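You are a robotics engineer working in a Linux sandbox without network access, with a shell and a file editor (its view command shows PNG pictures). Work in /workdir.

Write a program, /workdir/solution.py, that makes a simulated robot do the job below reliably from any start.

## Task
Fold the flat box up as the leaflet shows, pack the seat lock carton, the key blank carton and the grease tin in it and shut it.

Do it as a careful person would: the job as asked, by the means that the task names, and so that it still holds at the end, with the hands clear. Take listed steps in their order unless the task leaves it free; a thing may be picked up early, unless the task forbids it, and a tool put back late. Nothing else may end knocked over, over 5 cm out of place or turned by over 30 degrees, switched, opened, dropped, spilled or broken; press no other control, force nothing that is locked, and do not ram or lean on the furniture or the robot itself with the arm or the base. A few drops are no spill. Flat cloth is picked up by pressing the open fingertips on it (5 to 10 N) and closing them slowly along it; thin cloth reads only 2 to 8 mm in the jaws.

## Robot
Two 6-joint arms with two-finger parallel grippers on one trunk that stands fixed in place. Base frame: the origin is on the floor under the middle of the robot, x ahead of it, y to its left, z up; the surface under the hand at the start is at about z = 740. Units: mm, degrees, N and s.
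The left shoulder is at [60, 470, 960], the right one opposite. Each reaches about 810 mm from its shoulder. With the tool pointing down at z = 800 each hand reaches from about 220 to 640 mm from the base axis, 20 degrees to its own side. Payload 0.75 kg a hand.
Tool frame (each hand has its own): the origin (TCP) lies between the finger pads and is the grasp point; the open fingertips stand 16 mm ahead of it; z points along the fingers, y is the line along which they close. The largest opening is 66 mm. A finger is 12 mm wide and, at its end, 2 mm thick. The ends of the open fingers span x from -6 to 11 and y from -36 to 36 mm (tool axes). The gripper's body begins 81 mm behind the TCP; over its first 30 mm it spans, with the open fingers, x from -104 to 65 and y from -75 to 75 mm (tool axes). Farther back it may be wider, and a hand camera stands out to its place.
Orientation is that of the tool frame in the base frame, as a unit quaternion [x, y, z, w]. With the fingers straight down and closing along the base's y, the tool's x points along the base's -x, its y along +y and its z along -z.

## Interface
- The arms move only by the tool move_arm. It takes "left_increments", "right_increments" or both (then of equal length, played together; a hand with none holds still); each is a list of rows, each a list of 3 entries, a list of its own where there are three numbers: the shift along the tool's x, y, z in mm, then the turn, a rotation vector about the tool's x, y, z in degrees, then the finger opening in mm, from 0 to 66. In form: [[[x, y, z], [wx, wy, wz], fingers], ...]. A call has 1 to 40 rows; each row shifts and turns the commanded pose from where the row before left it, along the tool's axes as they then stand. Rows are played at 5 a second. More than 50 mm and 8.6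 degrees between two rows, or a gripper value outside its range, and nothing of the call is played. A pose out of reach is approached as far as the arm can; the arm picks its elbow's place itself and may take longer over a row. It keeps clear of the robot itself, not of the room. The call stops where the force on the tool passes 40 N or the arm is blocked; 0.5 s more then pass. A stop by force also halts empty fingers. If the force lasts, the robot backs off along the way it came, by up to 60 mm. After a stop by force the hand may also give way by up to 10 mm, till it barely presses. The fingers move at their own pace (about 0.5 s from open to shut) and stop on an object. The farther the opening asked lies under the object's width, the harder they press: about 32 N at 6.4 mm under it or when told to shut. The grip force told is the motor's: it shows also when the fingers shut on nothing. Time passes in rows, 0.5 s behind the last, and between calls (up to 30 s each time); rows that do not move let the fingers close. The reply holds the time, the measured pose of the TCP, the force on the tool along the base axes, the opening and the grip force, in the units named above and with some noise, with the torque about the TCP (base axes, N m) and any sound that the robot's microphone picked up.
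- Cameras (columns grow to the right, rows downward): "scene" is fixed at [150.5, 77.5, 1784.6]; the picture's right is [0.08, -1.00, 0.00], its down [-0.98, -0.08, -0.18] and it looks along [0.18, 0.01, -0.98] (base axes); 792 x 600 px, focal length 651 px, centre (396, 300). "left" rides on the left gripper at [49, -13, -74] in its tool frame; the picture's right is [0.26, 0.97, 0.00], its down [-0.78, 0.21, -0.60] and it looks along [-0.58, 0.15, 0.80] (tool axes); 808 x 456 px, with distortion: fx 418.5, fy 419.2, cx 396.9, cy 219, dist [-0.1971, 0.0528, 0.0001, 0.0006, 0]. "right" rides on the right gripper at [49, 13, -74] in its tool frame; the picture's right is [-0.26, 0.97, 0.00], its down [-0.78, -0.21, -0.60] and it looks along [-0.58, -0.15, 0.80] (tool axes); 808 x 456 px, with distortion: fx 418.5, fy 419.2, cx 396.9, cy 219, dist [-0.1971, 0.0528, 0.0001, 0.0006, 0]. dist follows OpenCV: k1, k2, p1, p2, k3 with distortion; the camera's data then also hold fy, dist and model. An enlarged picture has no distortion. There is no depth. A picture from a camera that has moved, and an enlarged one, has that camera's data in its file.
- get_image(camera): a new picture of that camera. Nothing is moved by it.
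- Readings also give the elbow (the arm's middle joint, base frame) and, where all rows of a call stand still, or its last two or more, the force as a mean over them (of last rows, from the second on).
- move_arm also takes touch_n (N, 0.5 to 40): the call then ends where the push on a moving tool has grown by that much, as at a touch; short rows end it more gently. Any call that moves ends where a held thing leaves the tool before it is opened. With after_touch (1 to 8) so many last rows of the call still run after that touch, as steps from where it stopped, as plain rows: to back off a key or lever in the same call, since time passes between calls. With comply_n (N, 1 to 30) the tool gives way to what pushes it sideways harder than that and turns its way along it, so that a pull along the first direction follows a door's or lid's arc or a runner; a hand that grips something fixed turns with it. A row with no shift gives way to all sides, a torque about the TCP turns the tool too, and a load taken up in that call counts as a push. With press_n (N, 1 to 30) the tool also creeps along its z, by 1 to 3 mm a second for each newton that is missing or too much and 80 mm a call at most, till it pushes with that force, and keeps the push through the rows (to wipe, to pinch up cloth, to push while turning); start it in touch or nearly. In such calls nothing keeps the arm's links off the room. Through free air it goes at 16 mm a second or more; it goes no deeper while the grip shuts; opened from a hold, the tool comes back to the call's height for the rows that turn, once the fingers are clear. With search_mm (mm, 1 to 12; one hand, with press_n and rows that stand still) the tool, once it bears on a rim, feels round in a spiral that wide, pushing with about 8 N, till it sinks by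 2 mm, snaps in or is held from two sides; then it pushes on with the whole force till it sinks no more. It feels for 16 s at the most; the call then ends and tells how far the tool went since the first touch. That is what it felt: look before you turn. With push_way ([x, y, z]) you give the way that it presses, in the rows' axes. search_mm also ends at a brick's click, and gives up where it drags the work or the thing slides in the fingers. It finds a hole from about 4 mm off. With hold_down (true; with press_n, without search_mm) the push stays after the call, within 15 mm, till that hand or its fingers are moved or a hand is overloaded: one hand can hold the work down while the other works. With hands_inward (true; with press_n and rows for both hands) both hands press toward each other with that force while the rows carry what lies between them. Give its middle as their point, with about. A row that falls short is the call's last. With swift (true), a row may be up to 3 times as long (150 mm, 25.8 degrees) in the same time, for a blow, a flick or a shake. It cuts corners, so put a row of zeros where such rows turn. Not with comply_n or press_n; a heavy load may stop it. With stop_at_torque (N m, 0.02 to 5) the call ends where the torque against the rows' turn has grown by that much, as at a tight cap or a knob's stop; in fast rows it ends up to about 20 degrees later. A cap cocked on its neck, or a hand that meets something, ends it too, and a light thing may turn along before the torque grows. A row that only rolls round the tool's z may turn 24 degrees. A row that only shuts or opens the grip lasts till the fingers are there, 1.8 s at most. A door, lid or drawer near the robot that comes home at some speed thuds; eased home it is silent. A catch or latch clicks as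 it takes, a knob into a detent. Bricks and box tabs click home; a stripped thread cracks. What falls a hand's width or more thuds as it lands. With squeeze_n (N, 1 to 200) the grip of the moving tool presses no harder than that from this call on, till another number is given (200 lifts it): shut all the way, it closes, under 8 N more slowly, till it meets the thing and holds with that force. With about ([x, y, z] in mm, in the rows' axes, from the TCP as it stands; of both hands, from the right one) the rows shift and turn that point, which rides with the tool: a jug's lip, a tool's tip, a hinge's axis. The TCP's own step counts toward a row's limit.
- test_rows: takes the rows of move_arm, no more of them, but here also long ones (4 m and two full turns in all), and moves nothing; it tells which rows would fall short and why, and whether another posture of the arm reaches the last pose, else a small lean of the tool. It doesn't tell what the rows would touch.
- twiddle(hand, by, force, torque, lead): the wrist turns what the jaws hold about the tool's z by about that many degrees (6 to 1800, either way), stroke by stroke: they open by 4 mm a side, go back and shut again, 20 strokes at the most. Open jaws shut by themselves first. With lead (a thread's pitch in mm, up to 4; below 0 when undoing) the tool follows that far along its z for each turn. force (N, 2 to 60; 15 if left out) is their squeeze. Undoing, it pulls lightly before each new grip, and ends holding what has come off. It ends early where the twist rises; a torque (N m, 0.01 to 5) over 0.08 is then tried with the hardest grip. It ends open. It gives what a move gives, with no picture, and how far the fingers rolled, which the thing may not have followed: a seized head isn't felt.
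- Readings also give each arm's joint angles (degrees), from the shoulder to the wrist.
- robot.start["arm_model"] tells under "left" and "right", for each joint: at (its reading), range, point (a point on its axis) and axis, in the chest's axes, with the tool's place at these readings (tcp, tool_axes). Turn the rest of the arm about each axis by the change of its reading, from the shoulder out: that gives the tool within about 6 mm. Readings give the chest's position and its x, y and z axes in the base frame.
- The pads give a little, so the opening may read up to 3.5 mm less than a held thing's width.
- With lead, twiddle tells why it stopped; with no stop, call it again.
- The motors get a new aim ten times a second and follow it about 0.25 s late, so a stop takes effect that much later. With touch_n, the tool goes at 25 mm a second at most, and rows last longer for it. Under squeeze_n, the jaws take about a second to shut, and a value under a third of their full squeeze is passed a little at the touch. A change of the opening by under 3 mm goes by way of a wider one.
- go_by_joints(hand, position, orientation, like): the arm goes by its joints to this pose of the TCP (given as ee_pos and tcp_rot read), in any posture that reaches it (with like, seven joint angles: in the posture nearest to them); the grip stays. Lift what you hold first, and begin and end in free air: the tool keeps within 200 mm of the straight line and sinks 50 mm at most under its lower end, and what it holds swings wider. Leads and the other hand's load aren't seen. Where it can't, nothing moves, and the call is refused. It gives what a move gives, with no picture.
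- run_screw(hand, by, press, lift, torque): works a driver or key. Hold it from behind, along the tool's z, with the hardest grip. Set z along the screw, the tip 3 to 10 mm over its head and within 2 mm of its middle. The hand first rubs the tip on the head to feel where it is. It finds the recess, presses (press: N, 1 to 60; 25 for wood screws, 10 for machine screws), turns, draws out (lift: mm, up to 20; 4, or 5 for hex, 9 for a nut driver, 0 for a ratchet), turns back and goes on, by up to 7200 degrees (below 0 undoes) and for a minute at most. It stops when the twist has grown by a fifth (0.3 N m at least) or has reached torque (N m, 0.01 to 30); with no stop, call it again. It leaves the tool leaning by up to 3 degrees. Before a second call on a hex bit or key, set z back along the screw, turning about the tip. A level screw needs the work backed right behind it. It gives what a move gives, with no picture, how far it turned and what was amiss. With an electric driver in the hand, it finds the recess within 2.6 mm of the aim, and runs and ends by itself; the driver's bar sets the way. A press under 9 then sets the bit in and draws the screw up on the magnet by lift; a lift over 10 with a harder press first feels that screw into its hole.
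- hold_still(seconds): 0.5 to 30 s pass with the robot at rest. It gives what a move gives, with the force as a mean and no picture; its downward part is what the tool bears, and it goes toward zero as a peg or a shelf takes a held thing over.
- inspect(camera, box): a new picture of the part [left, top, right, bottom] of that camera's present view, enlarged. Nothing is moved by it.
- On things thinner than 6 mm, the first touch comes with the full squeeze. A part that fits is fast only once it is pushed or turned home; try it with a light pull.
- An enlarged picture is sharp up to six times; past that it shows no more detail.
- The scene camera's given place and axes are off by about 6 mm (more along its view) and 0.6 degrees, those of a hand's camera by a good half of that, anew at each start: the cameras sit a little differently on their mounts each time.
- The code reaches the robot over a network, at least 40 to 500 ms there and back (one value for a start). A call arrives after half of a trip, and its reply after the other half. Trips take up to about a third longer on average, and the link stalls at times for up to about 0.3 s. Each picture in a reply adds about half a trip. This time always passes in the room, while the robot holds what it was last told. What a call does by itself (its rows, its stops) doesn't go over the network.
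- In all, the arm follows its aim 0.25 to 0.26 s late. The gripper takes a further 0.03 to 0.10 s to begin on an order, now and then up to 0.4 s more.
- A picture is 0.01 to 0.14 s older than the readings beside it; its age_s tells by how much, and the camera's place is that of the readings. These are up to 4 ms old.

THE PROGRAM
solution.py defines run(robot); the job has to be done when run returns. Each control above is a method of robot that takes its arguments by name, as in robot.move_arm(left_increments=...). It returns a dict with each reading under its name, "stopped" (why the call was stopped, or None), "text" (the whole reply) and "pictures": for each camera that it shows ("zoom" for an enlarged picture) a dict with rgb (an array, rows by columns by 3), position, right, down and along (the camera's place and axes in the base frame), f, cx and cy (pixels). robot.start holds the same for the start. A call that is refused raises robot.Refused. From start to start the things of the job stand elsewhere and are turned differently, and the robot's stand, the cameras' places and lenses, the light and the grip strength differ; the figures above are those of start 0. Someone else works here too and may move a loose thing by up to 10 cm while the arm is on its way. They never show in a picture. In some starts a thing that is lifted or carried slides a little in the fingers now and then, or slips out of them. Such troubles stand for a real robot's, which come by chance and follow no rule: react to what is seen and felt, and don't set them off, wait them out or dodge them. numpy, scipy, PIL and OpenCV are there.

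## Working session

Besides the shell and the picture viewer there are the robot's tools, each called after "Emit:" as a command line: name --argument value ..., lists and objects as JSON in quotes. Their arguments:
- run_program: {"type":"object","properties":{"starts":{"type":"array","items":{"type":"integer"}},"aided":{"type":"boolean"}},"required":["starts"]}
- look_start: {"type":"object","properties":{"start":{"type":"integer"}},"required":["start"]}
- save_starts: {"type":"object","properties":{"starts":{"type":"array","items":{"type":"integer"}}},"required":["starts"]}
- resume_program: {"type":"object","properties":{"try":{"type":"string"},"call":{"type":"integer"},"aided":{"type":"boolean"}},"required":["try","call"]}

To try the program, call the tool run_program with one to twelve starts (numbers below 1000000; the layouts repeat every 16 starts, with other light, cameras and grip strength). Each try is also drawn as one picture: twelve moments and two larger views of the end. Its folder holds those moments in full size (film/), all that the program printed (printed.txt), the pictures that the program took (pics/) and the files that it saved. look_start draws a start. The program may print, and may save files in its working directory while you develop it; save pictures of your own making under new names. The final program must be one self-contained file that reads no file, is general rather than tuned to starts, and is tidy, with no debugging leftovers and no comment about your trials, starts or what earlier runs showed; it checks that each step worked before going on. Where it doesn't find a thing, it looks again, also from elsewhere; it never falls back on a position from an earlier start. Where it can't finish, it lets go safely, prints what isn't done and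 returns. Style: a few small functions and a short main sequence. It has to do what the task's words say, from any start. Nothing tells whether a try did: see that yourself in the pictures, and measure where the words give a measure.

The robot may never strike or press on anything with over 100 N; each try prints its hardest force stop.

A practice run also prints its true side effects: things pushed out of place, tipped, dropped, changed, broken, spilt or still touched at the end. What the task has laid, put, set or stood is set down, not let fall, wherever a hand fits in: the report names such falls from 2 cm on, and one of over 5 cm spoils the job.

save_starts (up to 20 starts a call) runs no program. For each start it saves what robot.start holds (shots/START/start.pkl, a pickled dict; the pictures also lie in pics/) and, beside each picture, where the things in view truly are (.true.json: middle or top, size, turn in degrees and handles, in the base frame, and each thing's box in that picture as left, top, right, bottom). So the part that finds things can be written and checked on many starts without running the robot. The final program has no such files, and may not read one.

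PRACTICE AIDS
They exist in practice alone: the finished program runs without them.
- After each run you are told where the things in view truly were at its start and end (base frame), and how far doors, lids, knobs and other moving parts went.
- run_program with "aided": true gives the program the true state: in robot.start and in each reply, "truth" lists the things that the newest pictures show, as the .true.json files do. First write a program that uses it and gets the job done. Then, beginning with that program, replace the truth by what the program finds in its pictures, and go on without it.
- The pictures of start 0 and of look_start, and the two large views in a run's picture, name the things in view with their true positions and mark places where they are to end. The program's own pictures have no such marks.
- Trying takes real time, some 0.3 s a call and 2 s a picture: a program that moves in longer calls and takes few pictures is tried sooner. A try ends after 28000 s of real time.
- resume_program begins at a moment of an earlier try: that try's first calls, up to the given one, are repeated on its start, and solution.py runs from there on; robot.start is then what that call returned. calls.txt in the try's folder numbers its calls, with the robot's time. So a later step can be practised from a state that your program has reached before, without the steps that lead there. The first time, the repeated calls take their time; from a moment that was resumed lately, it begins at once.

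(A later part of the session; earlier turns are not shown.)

```bash
cd /workdir; cat src/d_skills.py src/e_main.py
```

```text
# ------------------------------------------------------------------------------------------------ folding

class Leaf(NamedTuple):
    """A panel that lies on the table, and the hand that lifts it with the inside of its outer finger."""
    end: int
    hinge: np.ndarray
    out: np.ndarray
    length: float
    axes: np.ndarray
    tilts: tuple  # of the finger toward the hinge, with the panel flat and upright
    opening: float = 60
    press: float = 14  # against the edge, for enough friction to lift it

    def point(self, angle, radius):
        return self.hinge + radius * raised(self.out, angle) - CARD / 2 * raised(self.out, angle + 90)

    def finger(self, point, force=ZERO, angle=0):
        axes = turn(np.interp(angle, (40, 90), self.tilts) * np.cross(Z, self.out)) @ self.axes
        return tip(point, axes, np.interp(angle, (40, 90), (self.opening, 25)), np.sign(axes[:, 1] @ self.out), force)

    def edge(self, angle, below=0, press=0, lift=0):
        """The fingertip some way below the panel's edge, pressing toward the hinge and lifting."""
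        point = self.point(angle, self.length) - below * Z if angle < 90 else self.point(angle, self.length - below)
        force = lift * raised(self.out, angle + 90) - press * raised(self.out, angle)
        return self.finger(np.maximum(point, (-np.inf, -np.inf, 0)), force, angle)

    def meeting(self, press):
        """Down onto the table beside the edge, and along the table against it."""
        return [self.finger(self.point(0, self.length + gap), -down * Z - inward * self.out)
                for gap, down, inward in ((6, 0, 0), (6, 4, 0), (3, 4, 2), (0, 4, 4), (0, 3, .6 * press), (0, 3, press))]


def bite(job, leaf, top):
    """Lifts a flat panel by friction on its edge, far enough that it stays a little off the table."""
    start, lift = leaf.point(0, leaf.length + 6), np.clip(215 / leaf.length, 4.5, 5.5)
    for press in (leaf.press, leaf.press + 1.5):
        job.reach(leaf.end, leaf.finger(start + 5 * Z))
        job.work(leaf.end, leaf.meeting(press))
        job.work(leaf.end, [leaf.edge(top * k, 0, press, lift * min(1, 1.8 * k)) for k in (.1, .25, .4, .6, .8, 1)])
        held = job.reading[job.arm(leaf.end).name + "_grip_force"] > 1
        job.work(leaf.end, [leaf.edge(top, 0, press / 2, lift / 2), leaf.edge(top), leaf.edge(top).moved(12 * leaf.out),
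                            leaf.finger(start + 10 * Z), leaf.finger(start + 4 * Z)])
        if held:
            return
    raise Setback("the finger slips off the card's edge")


def overbend(job, leaf, name, limit):
    """Bends a panel up and over to an angle, and lets it spring back."""
    def pushing(angle, share=1):
        known = (8, 16, 25, 45, 55, 70, 90, 100)
        return leaf.edge(angle, np.interp(angle, known, (4, 5, 5, 5, 6, 8, 11, 11)),
                         share * np.interp(angle, known, (8, 8, 7, 5, 3, 1, 0, 0)),
                         share * np.interp(angle, known, (1, 3, 4, 4, 4, 3, 3, 4)))

    begin = job.box[name] - 5
    if begin < 15:
        bite(job, leaf, 40)
        job.work(leaf.end, leaf.meeting(8))
    else:
        job.reach(leaf.end, pushing(begin, 0).moved(8 * leaf.out))
    job.work(leaf.end, [pushing(angle) for angle in (8, 16, 25, 35, 45, 55, 70, 90) if angle > min(begin, 89)])
    job.work(leaf.end, [pushing(angle) for angle in np.linspace(90, limit, 2 + (limit - 90) // 10)] + [pushing(limit, 1.3)])
    job.work(leaf.end, [pushing(angle, 0) for angle in np.linspace(limit, 0.58 * limit - 25, 7)])
    job.shift(leaf.end, 60 * Z)


def hold_down(job, end, x, y, lean=33, force=15):
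    job.hold(end, tip((x, y, CARD), across(-end * lean)), force)
    job.confirm()


def side_leaf(sign, x, y, length, lean):
    """A panel that is hinged along y. The hand leans more on the far side, for reach."""
    return Leaf(LID, np.array([x * sign, y, CARD / 2]), sign * X, length, along(LID, lean + 6 * sign), (5.5, 5.5))


def raise_side(job, name):
    sign = SIDES[name.split()[0]]
    hold_down(job, FRONT, -45 * sign, 5 + 12 * sign, 36)
    overbend(job, side_leaf(sign, 81.5, 15 + 10 * sign, 47, 30), name, 142)


def crease_wing(job, name):
    sign = SIDES[name.split()[0]]
    hold_down(job, FRONT, -35 * sign, 192, 38)
    overbend(job, side_leaf(sign, 76.9, 194, 39.1, 29), name, 176)


def crease_flap(job, name):
    """Creases the flap only so far that its spring will hold the shut lid down."""
    hold_down(job, FRONT, 0, 152, 28, 16)
    overbend(job, Leaf(LID, np.array([0, 244, CARD / 2]), Y, 38.6, DOWN, (12, 20), 32, 17), name, 100)


def turn_ear(job, name):
    """Sweeps an ear inward with the shut fingers. They push low down, so that the ear's side does not give way."""
    out, end = SIDES[name.split()[0]] * X, FRONT if "front" in name else LID
    axes, limit = along(end, 22 if job.locked else 25), 174 if job.locked else 166 if end == LID else 140

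    def sweep(angle, force, gap=0):
        side = 90 if job.locked else np.interp(angle, (-20, 0, 40, 90, 140, 166), (70, 72, 82, 76, 69, 63))
        radius = 19 if job.locked else np.interp(angle, (60, 140), (19, 13))
        cos, sin = cos_sin(angle)
        inward = raised(out, side + 90)
        onward, outside = cos * end * Y + sin * inward, sin * end * Y - cos * inward
        fingers = np.array([(x, y * (1.5 + .456 * back), -back) for back in (0, 48 - radius)
                            for x in (-5 - .4 * back, 5 + .18 * back) for y in (1, -1)]) @ axes.T
        point = (81.5 * out + 65.7 * end * Y + CARD / 2 * Z + radius * raised(out, side)
                 + np.interp(angle, (0, 90, 170), (36, 41, 45)) * onward)
        point = point + (CARD / 2 + gap - (fingers @ outside).min()) * outside
        return tip(point, axes, force=-force * outside, toward=ZERO)

    if job.locked:
        hold_wall_top(job, 33)
    else:
        hold_down(job, -end, 0, -38 * end, 35)
    begin = job.box[name] - 10
    job.reach(end, sweep(begin - 6, 0, 2))
    job.work(end, [sweep(angle, 1.4) for angle in np.linspace(begin, limit, 2 + int(limit - begin) // 13)]
             + [sweep(limit, 3 if job.locked else 1.4)])
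    job.work(end, [sweep(angle, 0, 1) for angle in np.linspace(limit, 0.6 * limit - 27, 6)])
    job.shift(end, 60 * Z)


def hold_wall_top(job, lean, y=-65, force=12):
    job.hold(FRONT, tip((0, y, 50), along(FRONT, lean), 60), force)
    job.confirm()


def on_panel(end, angles, radius, outside=CARD / 2):
    """A point on the outside of a panel in the row at one end of the base, and that panel's inward normal."""
    lengths = (47, 127.8 if end == LID else 6.9)[:len(angles) - 1] + (radius,)
    slopes = np.cumsum(angles)
    inward = raised(end * Y, slopes[-1] + 90)
    reach = sum(length * raised(end * Y, slope) for length, slope in zip(lengths, slopes))
    return np.array([0, 69.15 * end, CARD / 2]) + reach - outside * inward, inward


def curl_front(job, name):
    """Curls the wall top and the inner wall up into a hook. The finger has to lift from underneath, or the wrong
    one of their two creases would give, so the other hand first raises the blank by a side to let it in."""
    def low(y):
        return tip((0, y, 5), across(47), 45, -1)

    def under(angle, radius, lift=0):
        point, inward = on_panel(FRONT, (2, angle - 2), radius)
        return tip(point, across(47), np.interp(angle, (30, 100), (45, 22)), -1, lift * inward)

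    side = round_side(-1, LID, 30, 10)
    job.reach(FRONT, low(-185))
    job.reach(LID, side)
    job.grip(job.arm(LID), 0, squeeze=12)
    job.move(LID, side._replace(width=0).moved(36 * Z), 9)
    job.work(FRONT, [low(y) for y in (-175, -167, -159, -152)])
    job.move(LID, side._replace(width=0), 9)
    job.grip(job.arm(LID), 40)
    job.shift(LID, 45 * Z)
    job.hold(LID, tip((0, -92, CARD), across(-45)), 15)
    job.work(FRONT, [under(*row) for row in ((8, 37, 3), (15, 38, 4), (22, 39, 5), (32, 40, 5), (44, 41, 4))])
    job.work(FRONT, [under(angle, 41, 3) for angle in (58, 72, 86, 99, 110, 119)])
    job.work(FRONT, [under(angle, 42) for angle in (108, 92, 76, 60, 48)] + [under(46, radius) for radius in (54, 67)])


def raise_front(job, name):
    """Slips a finger under the hook and swings the front wall up, the other finger passing over it."""
    def outer(y, z, lean=35, forward=0, upward=0, width=66):
        return tip((0, y, z), across(lean), width, -1, (0, forward, upward))

    def under(angle, radius, *rest):
        return outer(*on_panel(FRONT, [angle], radius)[0][1:], *rest)

    hold_down(job, LID, 0, 35)
    beside = min(-135, on_panel(FRONT, [job.box[panel] for panel in ("front", "top", "inner")], 47)[0][1] - 18)
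    job.reach(FRONT, outer(beside, 12))
    job.work(FRONT, [outer(max(y, beside), z) for y, z in ((-150, 9), (-140, 6), (-130, 4.5))] + [outer(-122, 4, 35, 1)])
    job.work(FRONT, [under(*row) for row in ((4.5, 50, 35, 4, 1.5), (7, 47, 35, 4, 2.5), (12, 45, 35, 3.5, 3),
                                             (20, 42, 35, 3, 3), (30, 39, 35, 2.5, 3))])
    job.work(FRONT, [under(angle, 37, lean, 3 * cos_sin(angle)[1] + 1, 3 * cos_sin(angle)[0] - 1)
                     for angle, lean in ((42, 32), (54, 29), (66, 26), (78, 24), (90, 24), (102, 24))])
    job.work(FRONT, [under(angle, radius, 22) for angle, radius in ((95, 46), (82, 50), (68, 54), (56, 58))]
             + [outer(*row) for row in ((-110, 60, 22), (-116, 78, 22), (-120, 100, 18), (-124, 125, 18))])


def hold_sides_upright(job):
    """Lays a finger on each back ear and presses them down and together, which pulls both sides upright."""
    pointing = along(LID, 68)[:, 2]

    def on_ears(near, far, over_near, over_far, press_near, press_far, y=70):
        ears = [81.5 * sign * X + y * Y + 57 * raised(sign * X, angle + 39.7) + (CARD / 2 + over) * Z
                for sign, angle, over in ((-1, near, over_near), (1, far, over_far))]
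        span = ears[1] - ears[0]
        closing = unit(span - pointing * (span @ pointing))
        axes = np.stack([np.cross(closing, pointing), closing, pointing], 1)
        return Way(np.mean(ears, 0) - axes @ (17.3, 0, -37), axes, min(66, np.linalg.norm(span) - 50),
                   -(press_near + press_far) * Z, np.average(ears, 0, (press_near + 1e-3, press_far + 1e-3)))

    job.reach(LID, on_ears(66, 86, 10, 28, 0, 0))
    for rows in (((66, 86, 5, 24, 0, 0), (66, 86, 1, 21, 1, 0), (66, 86, 0, 20, 3, 0)),
                 ((71, 81, 0, 18, 3, 0), (76, 76, 0, 15, 3, 0), (81, 71, 0, 13, 3, 0), (86, 65, 0, 11, 3, 0)),
                 ((86, 65, 0, 6, 3, 0), (86, 65, 0, 2, 3, 0), (86, 65, 0, 0, 3, 1), (86, 65, 0, 0, 3, 3)),
                 [(86, far, 0, 0, 3, 3, 69) for far in (71, 76, 81, 86)],
                 [(angle, angle, 0, 0, 3, 3, 68) for angle in (90, 94, 97)]):
        job.work(LID, [on_ears(*row) for row in rows])
    job.keep_holding(LID)
    job.confirm({f"{side} {part}": 88 for side in SIDES for part in ("side", "front ear")})
    if min(job.box[side + " side"] for side in SIDES) < 79:
        raise Setback("a side has not come upright")


def lock_front(job, name):
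    """Rolls the hook over the front ears and pinches the double wall till its tabs click into the base."""
    def pinch(point, lean):
        """The opening at which the outer finger just touches the top of the upright front wall."""
        corner = across(lean).T @ (np.array([0, -70.5, 48.5]) - point)
        return 0.096 * min(0, corner[2]) - corner[1]

    def roll(front, curl, radius, lean, gap, force):
        top = min(0.8 * curl, 90)
        point, inward = on_panel(FRONT, (front, top, curl - top), radius)
        wall, normal = on_panel(FRONT, [front], 0)
        width = max((point - wall) @ normal / cos_sin(front + lean - 90)[0], pinch(point, lean) if lean < 5 else 0)
        return tip(point, across(lean), min(width + gap, 52), 1, force * inward)

    def press(y, z, lean, gap, force):
        return tip((0, y, z), across(lean), pinch((0, y, z), lean) + gap, 1, -force * Z)

    if job.box["front"] < 35:
        raise_front(job, name)
        job.release()
        job.look({"front": 47})
    hold_sides_upright(job)
    job.reach(FRONT, tip((0, -130, 68), across(25), 52, 1))
    job.work(FRONT, [tip((0, -115, 69), across(25), 52, 1)] + [roll(*row) for row in (
        (42, 55, 31, 25, 30, 0), (49, 62, 31, 25, 20, 1), (56, 68, 31, 25, 15, 1.5), (63, 74, 32, 25, 10, 2),
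        (70, 79, 32, 24, 6, 2.5), (76, 84, 33, 20, 4, 3))])
    job.work(FRONT, [roll(82, 92, 33, 14, 3, 3), roll(88, 100, 33, 8, 2, 3)])
    arm = job.arm(FRONT)
    for ways in ([roll(90, 112, 33, 3, 0, 3), roll(90, 125, 33, -2, -1, 3)],
                 [press(-39, 26, -4, -1, 5), press(-43, 22, -6, -1, 7), press(-46, 18, -6, -1, 8)],
                 [press(-46, 12, -6, -1, 10), press(-46, 7, -6, -1, 12), press(-46, CARD, -6, -1, 12)],
                 [press(-49, CARD, -6, -1, 6), press(-52, CARD, -6, -1, 4)],
                 [press(-55, CARD, -6, -2, 4), press(-58, CARD, -6, -3, 4)],
                 [press(-63, CARD, -6, -4, 4)] * 2, [press(-60, CARD, -6, 0, 4)] * 3, [press(-56, CARD, -6, 1, 4)] * 3):
        job.play({arm: [job.box.world(way) for way in ways]})
    job.play({arm: [arm.way.moved(ZERO)._replace(width=30)] * 3})
    job.shift(FRONT, 70 * Z)


def raise_back(job, name):
    """Pulls the lid up by its flap, so that the card creases at the foot of the back wall and not at the lid."""
    def at_flap(back, flap, width=0, pull=0, radius=26):
        lid = min(0.3 * back, 5)
        force = pull * raised(Y, back) + min(pull, 1) * raised(Y, back + 90)
        return tip(on_panel(LID, (back, lid, flap), radius, 0)[0], across(back + lid + flap - 90), width, 0, force, inset=8)

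    hold_down(job, FRONT, 0, 15, 19, 11)
    back, flap = job.box["back"], max(job.box["flap"], 48)
    job.reach(LID, at_flap(back, flap, 30, radius=62))
    job.move(LID, at_flap(back, flap, 30), 12)
    job.grip(job.arm(LID), 0)
    job.work(LID, [at_flap(angle, np.interp(angle, (38, 54, 70), (flap, 40, 28)), pull=1.5)
                   for angle in (3, 8, 14, 22, 30, 38, 46, 54, 62, 70) if angle > back])
    job.work(LID, [at_flap(*angles) for angles in ((62, 36), (54, 44), (46, 52), (38, 52), (32, 50))])
    job.grip(job.arm(LID), 25)
    job.move(LID, at_flap(32, 50, 25, radius=75))


def swing_lid(job):
    """Pushes the lid up from behind till the back wall stands, and on till the wings have entered."""
    def behind(back, lid, radius, gap, lean, force):
        point, inward = on_panel(LID, (back, lid), radius, gap)
        return tip(point, along(LID, lean), force=force * inward, toward=inward)

    back, lid = job.box["back"], job.box["lid"]
    job.reach(LID, behind(back - 2, lid, 175, 8, 65, 0))
    rows = ((28, 2, 112, 4, 65, .3), (38, 3, 110, 2, 65, .5), (48, 4, 108, 1.4, 65, .7), (58, 5, 106, 1.4, 62, .8),
            (68, 6, 102, 1.4, 59, 1), (78, 7, 102, 1.4, 56, 1), (86, 8, 102, 1.4, 53, 1), (91, 12, 102, 1.4, 50, 1),
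            (90, 22, 102, 1.4, 48, 1), (90, 32, 102, 1.4, 48, 1), (89, 42, 96, 1.4, 48, 1), (89, 49, 93, 1.4, 49, 1))
    job.work(LID, [behind(back - 4, lid, radius, 8, 65, 0) for radius in (150, 115)]
             + [behind(*row) for row in rows if row[0] + row[1] > back + lid] + [behind(89, 55, 90, 1.4, 50, 1)])


def tuck_flap(job):
    """Folds the flap in with one finger and presses the lid home with the other, the back wall propped."""
    def straddle(slope, flap, radius, lean, back=85, gap=CARD / 2, share=1, down=0):
        point, inward = on_panel(LID, (back, slope - back, flap), radius, gap)
        cos, sin = cos_sin(flap)
        folding = share * 120 * np.clip((flap - 42) / 48, 0, 1) / radius  # from the creases' moments, 120 N mm
        lowering = share * (120 - folding * (radius + 128 * cos)) / (128 * sin)
        force = folding * inward + lowering * raised(Y, slope + flap) - down * Z
        return tip(point, across(lean), 31, -1, force, inset=1)

    def on_lid(slope, lean, down, forward=0, width=48, gap=CARD / 2):
        return tip(on_panel(LID, (86, slope - 86), 104, gap)[0], across(lean), width, 1, (0, forward, -down))

    def prop(y, z, force=ZERO):
        return tip((0, y, z), along(LID, 45), 50, force=force, toward=-Y)

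    def together(ways):
        job.play({job.arm(FRONT): [job.box.world(way) for way in ways],
                  job.arm(LID): [job.box.world(prop(72, 36, -way.force * [.7, .7, 0])) for way in ways]})

    job.holder = None
    job.shift(FRONT, 25 * Z - 45 * Y)
    job.move(FRONT, straddle(144, 41, 28, 40, 89, 24).moved(-35 * Y))
    job.move(FRONT, straddle(144, 41, 28, 40, 89, 13))
    job.work(FRONT, [straddle(144, 41, 28, 40, 89, 6, 0), straddle(144, 44, 28, 40, 89, share=.3),
                     straddle(145, 50, 28, 40, 88, share=.6), straddle(146, 57, 28, 40, 86)])
    job.shift(LID, 25 * Y + 20 * Z)
    for y, z in ((95, 85), (82, 40), (73, 36)):
        job.move(LID, prop(y, z))
    together([straddle(146, *row) for row in ((67, 27, 35), (77, 26, 30), (87, 25, 25), (97, 24, 22), (106, 24, 20))])
    together([straddle(slope, flap, 24, lean, down=.5) for slope, flap, lean in ((151, 106, 24), (156, 106, 29), (160, 105, 33))])
    together([straddle(164, 103, 24, 37, down=.8), straddle(168, 100, 24, 40, down=.8)])
    together([on_lid(168, 32, 2, 3, 33), on_lid(168, 24, 2, 1.5, 37), on_lid(168, 15, 2, 0, 42), on_lid(168, 6, 2)])
    together([on_lid(172, 3, 3), on_lid(176, 0, 4), on_lid(179, 0, 5), on_lid(180, 0, 5)])
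    together([on_lid(180, 0, 2), on_lid(179, 0, 0), on_lid(179, 0, 0, gap=10), on_lid(179, 0, 0, gap=40)])
    job.shift(LID, 30 * Y + 40 * Z)


def shut_lid(job, name):
    hold_wall_top(job, 45)
    swing_lid(job)
    tuck_flap(job)


# ------------------------------------------------------------------------------------------------ the job

class Fold(NamedTuple):
    """An action, where the box lies for it, the angle that a panel must keep after it, and the angles expected."""
    action: object
    y: float
    panel: str
    least: float
    expected: dict


def each_side(action, y, part, least, expected):
    return [Fold(action, y, f"{side} {part}", least, {f"{side} {part}": expected}) for side in SIDES]


WALLS = [*(f"{side} {part}" for part in ("side", "front ear") for side in SIDES), "front", "top", "inner"]
BACK_EARS = [f"{side} back ear" for side in SIDES]
TRAY_FOLDS = [*each_side(raise_side, TRAY_Y, "side", 65, 70),
              *each_side(turn_ear, TRAY_Y, "back ear", 75, 86),
              *each_side(turn_ear, TRAY_Y, "front ear", 55, 70),
              Fold(curl_front, TRAY_Y, "top", 42, {"top": 60}),
              Fold(raise_front, TRAY_Y, "front", 38, {"front": 47}),
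              Fold(lock_front, TRAY_Y, "front", 83, dict.fromkeys(WALLS, 90))]
LID_FOLDS = [*each_side(turn_ear, TRAY_Y, "back ear", 80, 90),
             *each_side(crease_wing, LID_Y, "wing", 80, 92),
             Fold(crease_flap, LID_Y, "flap", 30, {"flap": 44}),
             Fold(raise_back, PACK_Y, "back", 15, {"back": 24})]
SHUTTING = Fold(shut_lid, LID_Y, "lid", 80, {"back": 88, "lid": 90, "flap": 88})
PLACES = {"seat lock carton": (0, 37, 0), "key blank carton": (34, -19, 0), "grease tin": (-33, -17, 90)}  # x, y, yaw


def fold(job, step):
    """Repeats an action, with the box in its place, till the pictures show its panel folded far enough."""
    for attempt in range(5):
        if job.box[step.panel] >= step.least:
            return
        try:
            bring(job, step.y, SLACK * (0.7 if attempt else 1))
            step.action(job, step.panel)
            job.release()
        except Setback as setback:
            print(f"Folding the {step.panel}: {setback}")
            job.withdraw()
        job.look(step.expected)
    if job.box[step.panel] < step.least:
        raise Unfinished(f"the {step.panel} does not stay folded")


def lock(job):
    """Presses on the wall top till both tabs have clicked home. They then hold the front and side walls square."""
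    job.locked = set(WALLS)
    job.box = job.box.changed(dict.fromkeys(WALLS, 90.0) | {ear: min(job.box[ear], 75.0) for ear in BACK_EARS})
    for y, force in ((-64.5, 12), (-63.5, 14), (-63, 15)):
        if job.clicks < 2:
            hold_wall_top(job, 25, y, force)
            job.release()
            job.look()


def packed_place(job, item):
    x, y, yaw = PLACES[item.name]
    return item._replace(place=job.box.origin + job.box.axes @ (x, y, CARD), yaw=job.box["yaw"] + yaw)


def pack(job):
    """Sets the items on their places in the box, one by one, till all are seen to lie there."""
    for _ in range(12):
        try:
            bring(job, PACK_Y, 0.7 * SLACK)
            goods = search(job, ITEMS)
            job.look()
            job.packed -= {item.name for item in goods if np.linalg.norm(item.place - packed_place(job, item).place) > 15}
            waiting = [item for item in goods if item.name not in job.packed]
            if not waiting:
                return
            item, goals = waiting[0], [packed_place(job, waiting[0])]
            if plan_transfer(job, item, goals):
                transfer(job, item, goals)
                job.packed.add(item.name)
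            else:
                transfer(job, item, free_spots(job, next(job.survey()).from_above(), item, PACK_Y))
        except Setback as setback:
            print(f"Packing: {setback}")
            job.withdraw()
    raise Unfinished("the goods do not go into the box")


def run(robot):
    job = Job(robot)
    try:
        calibrate(job)
        make_room(job, TRAY_Y)
        for step in TRAY_FOLDS:
            fold(job, step)
        lock(job)
        for step in LID_FOLDS:
            fold(job, step)
        pack(job)
        fold(job, SHUTTING)
        job.park()
        print("The box is folded, packed and shut.")
    except (Unfinished, Setback, robot.Refused) as reason:
        job.withdraw()
        missing = [f"the {item.name} is not packed" for item in ITEMS if item.name not in job.packed]
        print(f"Not done ({reason}):", ", ".join(["the box is not folded"] * (not job.locked) + missing
                                                 + ["the lid is not shut"]))
```

```bash
cd /workdir; cat src/a_arms.py
```

```text
"""Folds the flat box, packs the two cartons and the tin in it and shuts it.

Both arms are first calibrated on the flat blank with their hand cameras. From then on a hinged model of the
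box is fitted to the pictures before and after every step, and a step is repeated until they show it done.
Card springs back, so every crease is bent well past the angle that it is to keep.
Units are mm, degrees and N.
"""
import re
from itertools import product
from typing import NamedTuple

import cv2
import numpy as np
from scipy import ndimage
from scipy.optimize import least_squares
from scipy.spatial.transform import Rotation

X, Y, Z = np.eye(3)
ZERO = np.zeros(3)
TABLE = 740.0
DOWN = np.diag([-1.0, 1.0, -1.0])  # tool axes with the fingers down, closing along y
TIP = np.array([3.0, 0.0, 16.0])  # middle between the fingertips, in tool axes


class Setback(Exception):
    """A step went wrong and may be tried again."""


class Unfinished(Exception):
    """The job cannot be finished."""


def turn(vector):
    """Rotation matrix of a rotation vector."""
    return cv2.Rodrigues(np.radians(vector))[0]


def turn_vector(matrix):
    return Rotation.from_matrix(matrix).as_rotvec(degrees=True)


def cos_sin(angle):
    return np.cos(np.radians(angle)), np.sin(np.radians(angle))


def raised(direction, angle):
    """A level direction, swung upward by an angle."""
    cos, sin = cos_sin(angle)
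    return cos * direction + sin * Z


def unit(vector):
    return vector / (np.linalg.norm(vector, axis=-1, keepdims=True) + 1e-9)


# ---------------------------------------------------------------------------------------------------- arms

class Way(NamedTuple):
    """A pose of a hand, its opening, and the force that it is to exert at a point."""
    place: np.ndarray
    axes: np.ndarray
    width: float
    force: np.ndarray = ZERO
    point: np.ndarray = ZERO

    def moved(self, shift):
        return Way(self.place + shift, self.axes, self.width)

    def at_least(self, height):
        return self.moved(max(0.0, TABLE + height - self.place[2]) * Z)


def line(start, end, step=22, swing=5):
    """Evenly spaced ways that lead from one pose to another."""
    shift, spin = end.place - start.place, turn_vector(start.axes.T @ end.axes)
    count = int(np.ceil(max(1, np.linalg.norm(shift) / step, np.linalg.norm(spin) / swing)))
    return [Way(start.place + k * shift, start.axes @ turn(k * spin), end.width)
            for k in np.arange(1, count + 1) / count]


def route(start, end, height):
    """Up to a height over the table and across, till over the end pose."""
    up = start.at_least(height)
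    return line(start, up) + line(up, end.at_least(height), 30, 6)


class Arm:
    """Kinematics of one arm, and the commands that make its soft joints go where they should."""
    HINGES = (Z, Y, Y, X, Y, X)
    LINKS = np.array([(0, 0, 0), (60, 0, 300), (300, 0, 0), (0, 0, 0), (0, 0, 0), (200, 0, 0)], float)
    FLANGE = np.array([[0, 0, 1.0], [0, 1, 0], [-1, 0, 0]])
    LOW = np.array([-175, -104, 32, -175, 6, -175])
    HIGH = np.array([175, 70, 178, 175, 126, 175])
    STIFFNESS = np.radians([80, 250, 200, 50, 100, 12])  # N m per degree
    FRICTION = np.array([[.15, .82, .47, .21, .24, .2], [0, .17, .04, 0, 0, 0]])  # degrees, and per 100 mm of reach
    SAG = np.array([[0, 1.04, .46, 0, 0, 0], [0, .18, .15, 0, 0, 0]])
    DOUBT = np.repeat([2, 2, 5, .5, 3.3, .35], 3)  # of the joints' zeros, the base's pose and the camera's pose

    def __init__(self, name, reading):
        self.name = name
        self.side = 1 if name == "left" else -1
        self.shoulder = np.array([60.0, 470.0 * self.side, 960.0])
        self.error = np.zeros(18)
        self.bias, self.samples = np.zeros((2, 6))
        self.adopt(reading)

    def chain(self, joints):
        """Place and axes of the TCP, and the origin and axis of every joint."""
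        place, axes, origins, hinges = self.shoulder, np.eye(3), [], []
        for angle, hinge, link in zip(joints - [0, 0, 90, 0, 0, 0], self.HINGES, self.LINKS):
            origins.append(place)
            hinges.append(axes @ hinge)
            axes = axes @ turn(angle * hinge)
            place = place + axes @ link
        return place, axes @ self.FLANGE, np.array(origins), np.array(hinges)

    def inverse(self, place, axes):
        wrist = place - 200 * axes[:, 2] - self.shoulder
        span, upper = np.linalg.norm(wrist), np.hypot(60, 300)
        heading, rise = np.degrees([np.arctan2(wrist[1], wrist[0]), np.arcsin(wrist[2] / span)])
        cosines = (span ** 2 + 60 ** 2) / (2 * upper * span), (span ** 2 - 60 ** 2) / (600 * span)
        at_shoulder, at_wrist = np.degrees(np.arccos(np.clip(cosines, -1, 1)))
        lean, pitch = np.degrees(np.arctan2(300, 60)) - rise - at_shoulder, at_wrist - rise
        rest = (turn(heading * Z) @ turn(pitch * Y)).T @ axes @ self.FLANGE.T
        bend = np.arccos(np.clip(rest[0, 0], -1, 1))
        return np.r_[heading, lean, pitch + 90 - lean,
                     np.degrees([np.arctan2(rest[1, 0], -rest[2, 0]), bend, np.arctan2(rest[0, 1], rest[0, 2])])]

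    def read(self, reading):
        """The pose as the motors tell it."""
        return (np.array(reading[self.name + "_ee_pos"], float),
                Rotation.from_quat(reading[self.name + "_tcp_rot"]).as_matrix())

    def true_pose(self, joints, error):
        place, axes = self.chain(joints + error[:6])[:2]
        tilt = turn(error[9:12])
        return self.shoulder + error[6:9] + tilt @ (place - self.shoulder), tilt @ axes

    def measured(self, reading):
        """Where the TCP truly is."""
        return self.true_pose(self.inverse(*self.read(reading)), self.error)[0]

    def true_camera(self, told, reading, error):
        place, axes = self.read(reading)
        true_place, true_axes = self.true_pose(self.inverse(place, axes), error)
        return told._replace(place=true_place + true_axes @ (axes.T @ (told.place - place) + error[12:15]),
                             axes=true_axes @ turn(error[15:]) @ axes.T @ told.axes)

    def solve(self, way):
        """The joint readings at which the hand truly has this pose."""
        back = turn(self.error[9:12]).T
        place = self.shoulder + back @ (way.place - self.shoulder - self.error[6:9])
        return self.inverse(place, back @ way.axes) - self.error[:6]

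    def margin(self, ways):
        """How far a path keeps from the joints' limits; below zero where the arm cannot follow it."""
        joints = np.array([self.solve(way) for way in ways])
        jump = np.abs(np.diff(joints, axis=0)).max(initial=0)
        return min((joints - self.LOW).min() - 1.5, (self.HIGH - joints).min() - 1.5, 60 - jump)

    def adopt(self, reading):
        """Takes the arm to be commanded to where it is, as it is at the start and after a stop."""
        self.joints, self.heading, self.unsure = self.inverse(*self.read(reading)), np.zeros(6), True
        self.opening = float(np.clip(reading[self.name + "_width"], 0, 66))
        self.commanded = self.command(Way(*self.true_pose(self.joints, self.error), self.opening))

    def command(self, way):
        """The pose to ask for: beyond the way by the joints' friction and by what they give under the force."""
        joints = self.solve(way)
        self.heading = np.clip(self.heading + (joints - self.joints) / 0.12, -1, 1)
        self.joints, self.way = joints, way
        change = way.width - self.opening
        if abs(change) > 1.8:  # a step of under 3 mm would go by way of a wider opening
            self.opening = float(np.clip(self.opening + np.sign(change) * max(3.1, abs(change)), 0, 66))
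        place, _, origins, hinges = self.chain(joints)
        reach = np.array([1, (np.linalg.norm((origins[3] - origins[0])[:2]) - 450) / 100])
        levers = (place - origins + way.point - way.place) / 1000
        give = (np.cross(levers, way.force) * hinges).sum(1) / self.STIFFNESS
        return self.chain(joints + give + reach @ self.FRICTION * self.heading - reach @ self.SAG - self.bias)[:2]

    def learn(self, reading):
        """After a free move, takes up what the joints have missed their aim by."""
        miss = self.inverse(*self.read(reading)) - self.joints
        self.unsure |= np.abs(miss).max() > 2
        turned = (np.abs(self.heading) > 0.99) & (not self.unsure)
        self.samples = self.samples + turned
        self.bias = self.bias + turned * np.maximum(0.3, 1 / (self.samples + 0.2)) * np.clip(miss, -1, 1)


def rows_for(step):
    """The rows of move_arm that take each arm to its way."""
    moves = {}
    for arm, way in step.items():
        (place, axes), arm.commanded = arm.commanded, arm.command(way)
        moves[arm] = axes.T @ (arm.commanded[0] - place), turn_vector(axes.T @ arm.commanded[1])
    count = 1 + int(max(max(np.linalg.norm(shift) / 48, np.linalg.norm(spin) / 8.3) for shift, spin in moves.values()))
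    return [{arm: [(turn(-spin * k / count) @ shift / count).tolist(), (spin / count).tolist(), arm.opening]
             for arm, (shift, spin) in moves.items()} for k in range(count)]


class Rig:
    """The robot's two arms, moved by their true poses in the base frame."""

    def __init__(self, robot):
        self.robot, self.reading = robot, robot.start
        self.arms = [Arm(name, robot.start) for name in ("left", "right")]
        self.clicks = 0

    def send_rows(self, rows, **options):
        """Plays rows for some arms. Tells why they were stopped; both arms are then commanded to where they are."""
        increments = {arm.name + "_increments": [row[arm] for row in rows] for arm in rows[0]}
        self.reading = self.robot.move_arm(**increments, **options)
        self.clicks += "".join(re.findall("heard: .*", self.reading["text"])).count("click")
        stop = self.reading["stopped"] or ("out of reach" in self.reading["text"] and "out of reach")
        for arm in self.arms if stop else ():
            arm.adopt(self.reading)
        return stop

    def play(self, paths, carrying=False):
        """Moves arms along lists of ways, together. Card that lets go of a finger is no reason to give up."""
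        for arm, ways in paths.items():
            if arm.margin(ways) < 0:
                raise Setback(f"out of the {arm.name} arm's reach")
        length = max(len(ways) for ways in paths.values())
        steps = [{arm: ways[min(i, len(ways) - 1)] for arm, ways in paths.items()} for i in range(length)]
        rows = [(i, row) for i, step in enumerate(steps) for row in rows_for(step)]
        for first in range(0, len(rows), 40):
            ends = {arm: arm.way for arm in self.arms}
            stop = self.send_rows([row for _, row in rows[first:first + 40]])
            if stop and (carrying or "held thing" not in stop):
                raise Setback(stop)
            if stop:
                row = first + int(re.search(r"stopped in row (\d+)", self.reading["text"]).group(1))
                rest = steps[rows[min(row, len(rows) - 1)][0]:]
                return self.play({arm: [step.get(arm, ends[arm]) for step in rest] for arm in self.arms})

    def glide(self, paths, carrying=False):
        """Moves through free air, which also shows how the joints follow."""
        self.play(paths, carrying)
        for arm in paths:
            arm.learn(self.reading)

    def resume(self, arm):
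        """Lets the arm go by its joints to its commanded pose, from which its next rows are then counted."""
        place, axes = arm.commanded
        self.reading = self.robot.go_by_joints(
            hand=arm.name, position=place.tolist(), orientation=Rotation.from_matrix(axes).as_quat().tolist(),
            like=self.reading[arm.name + "_joint angles"])
        arm.heading, arm.unsure = np.zeros(6), False

    def go(self, arm, way, step=22):
        self.glide({arm: line(arm.way, way, step)})

    def travel(self, arm, way, height=130, carrying=False):
        """Up, across and down to a pose, slowly at the end."""
        self.glide({arm: route(arm.way, way, height)}, carrying)
        self.glide({arm: line(arm.way, way.moved(12 * Z), 20) + [way.moved(5 * Z), way]}, carrying)

    def grip(self, arm, width, squeeze=200):
        """Moves only the fingers, and tells the opening that they come to."""
        arm.way, arm.opening = arm.way._replace(width=width), width
        self.send_rows([{arm: [[0, 0, 0], [0, 0, 0], width]}], squeeze_n=squeeze)
        return self.reading[arm.name + "_width"]
```

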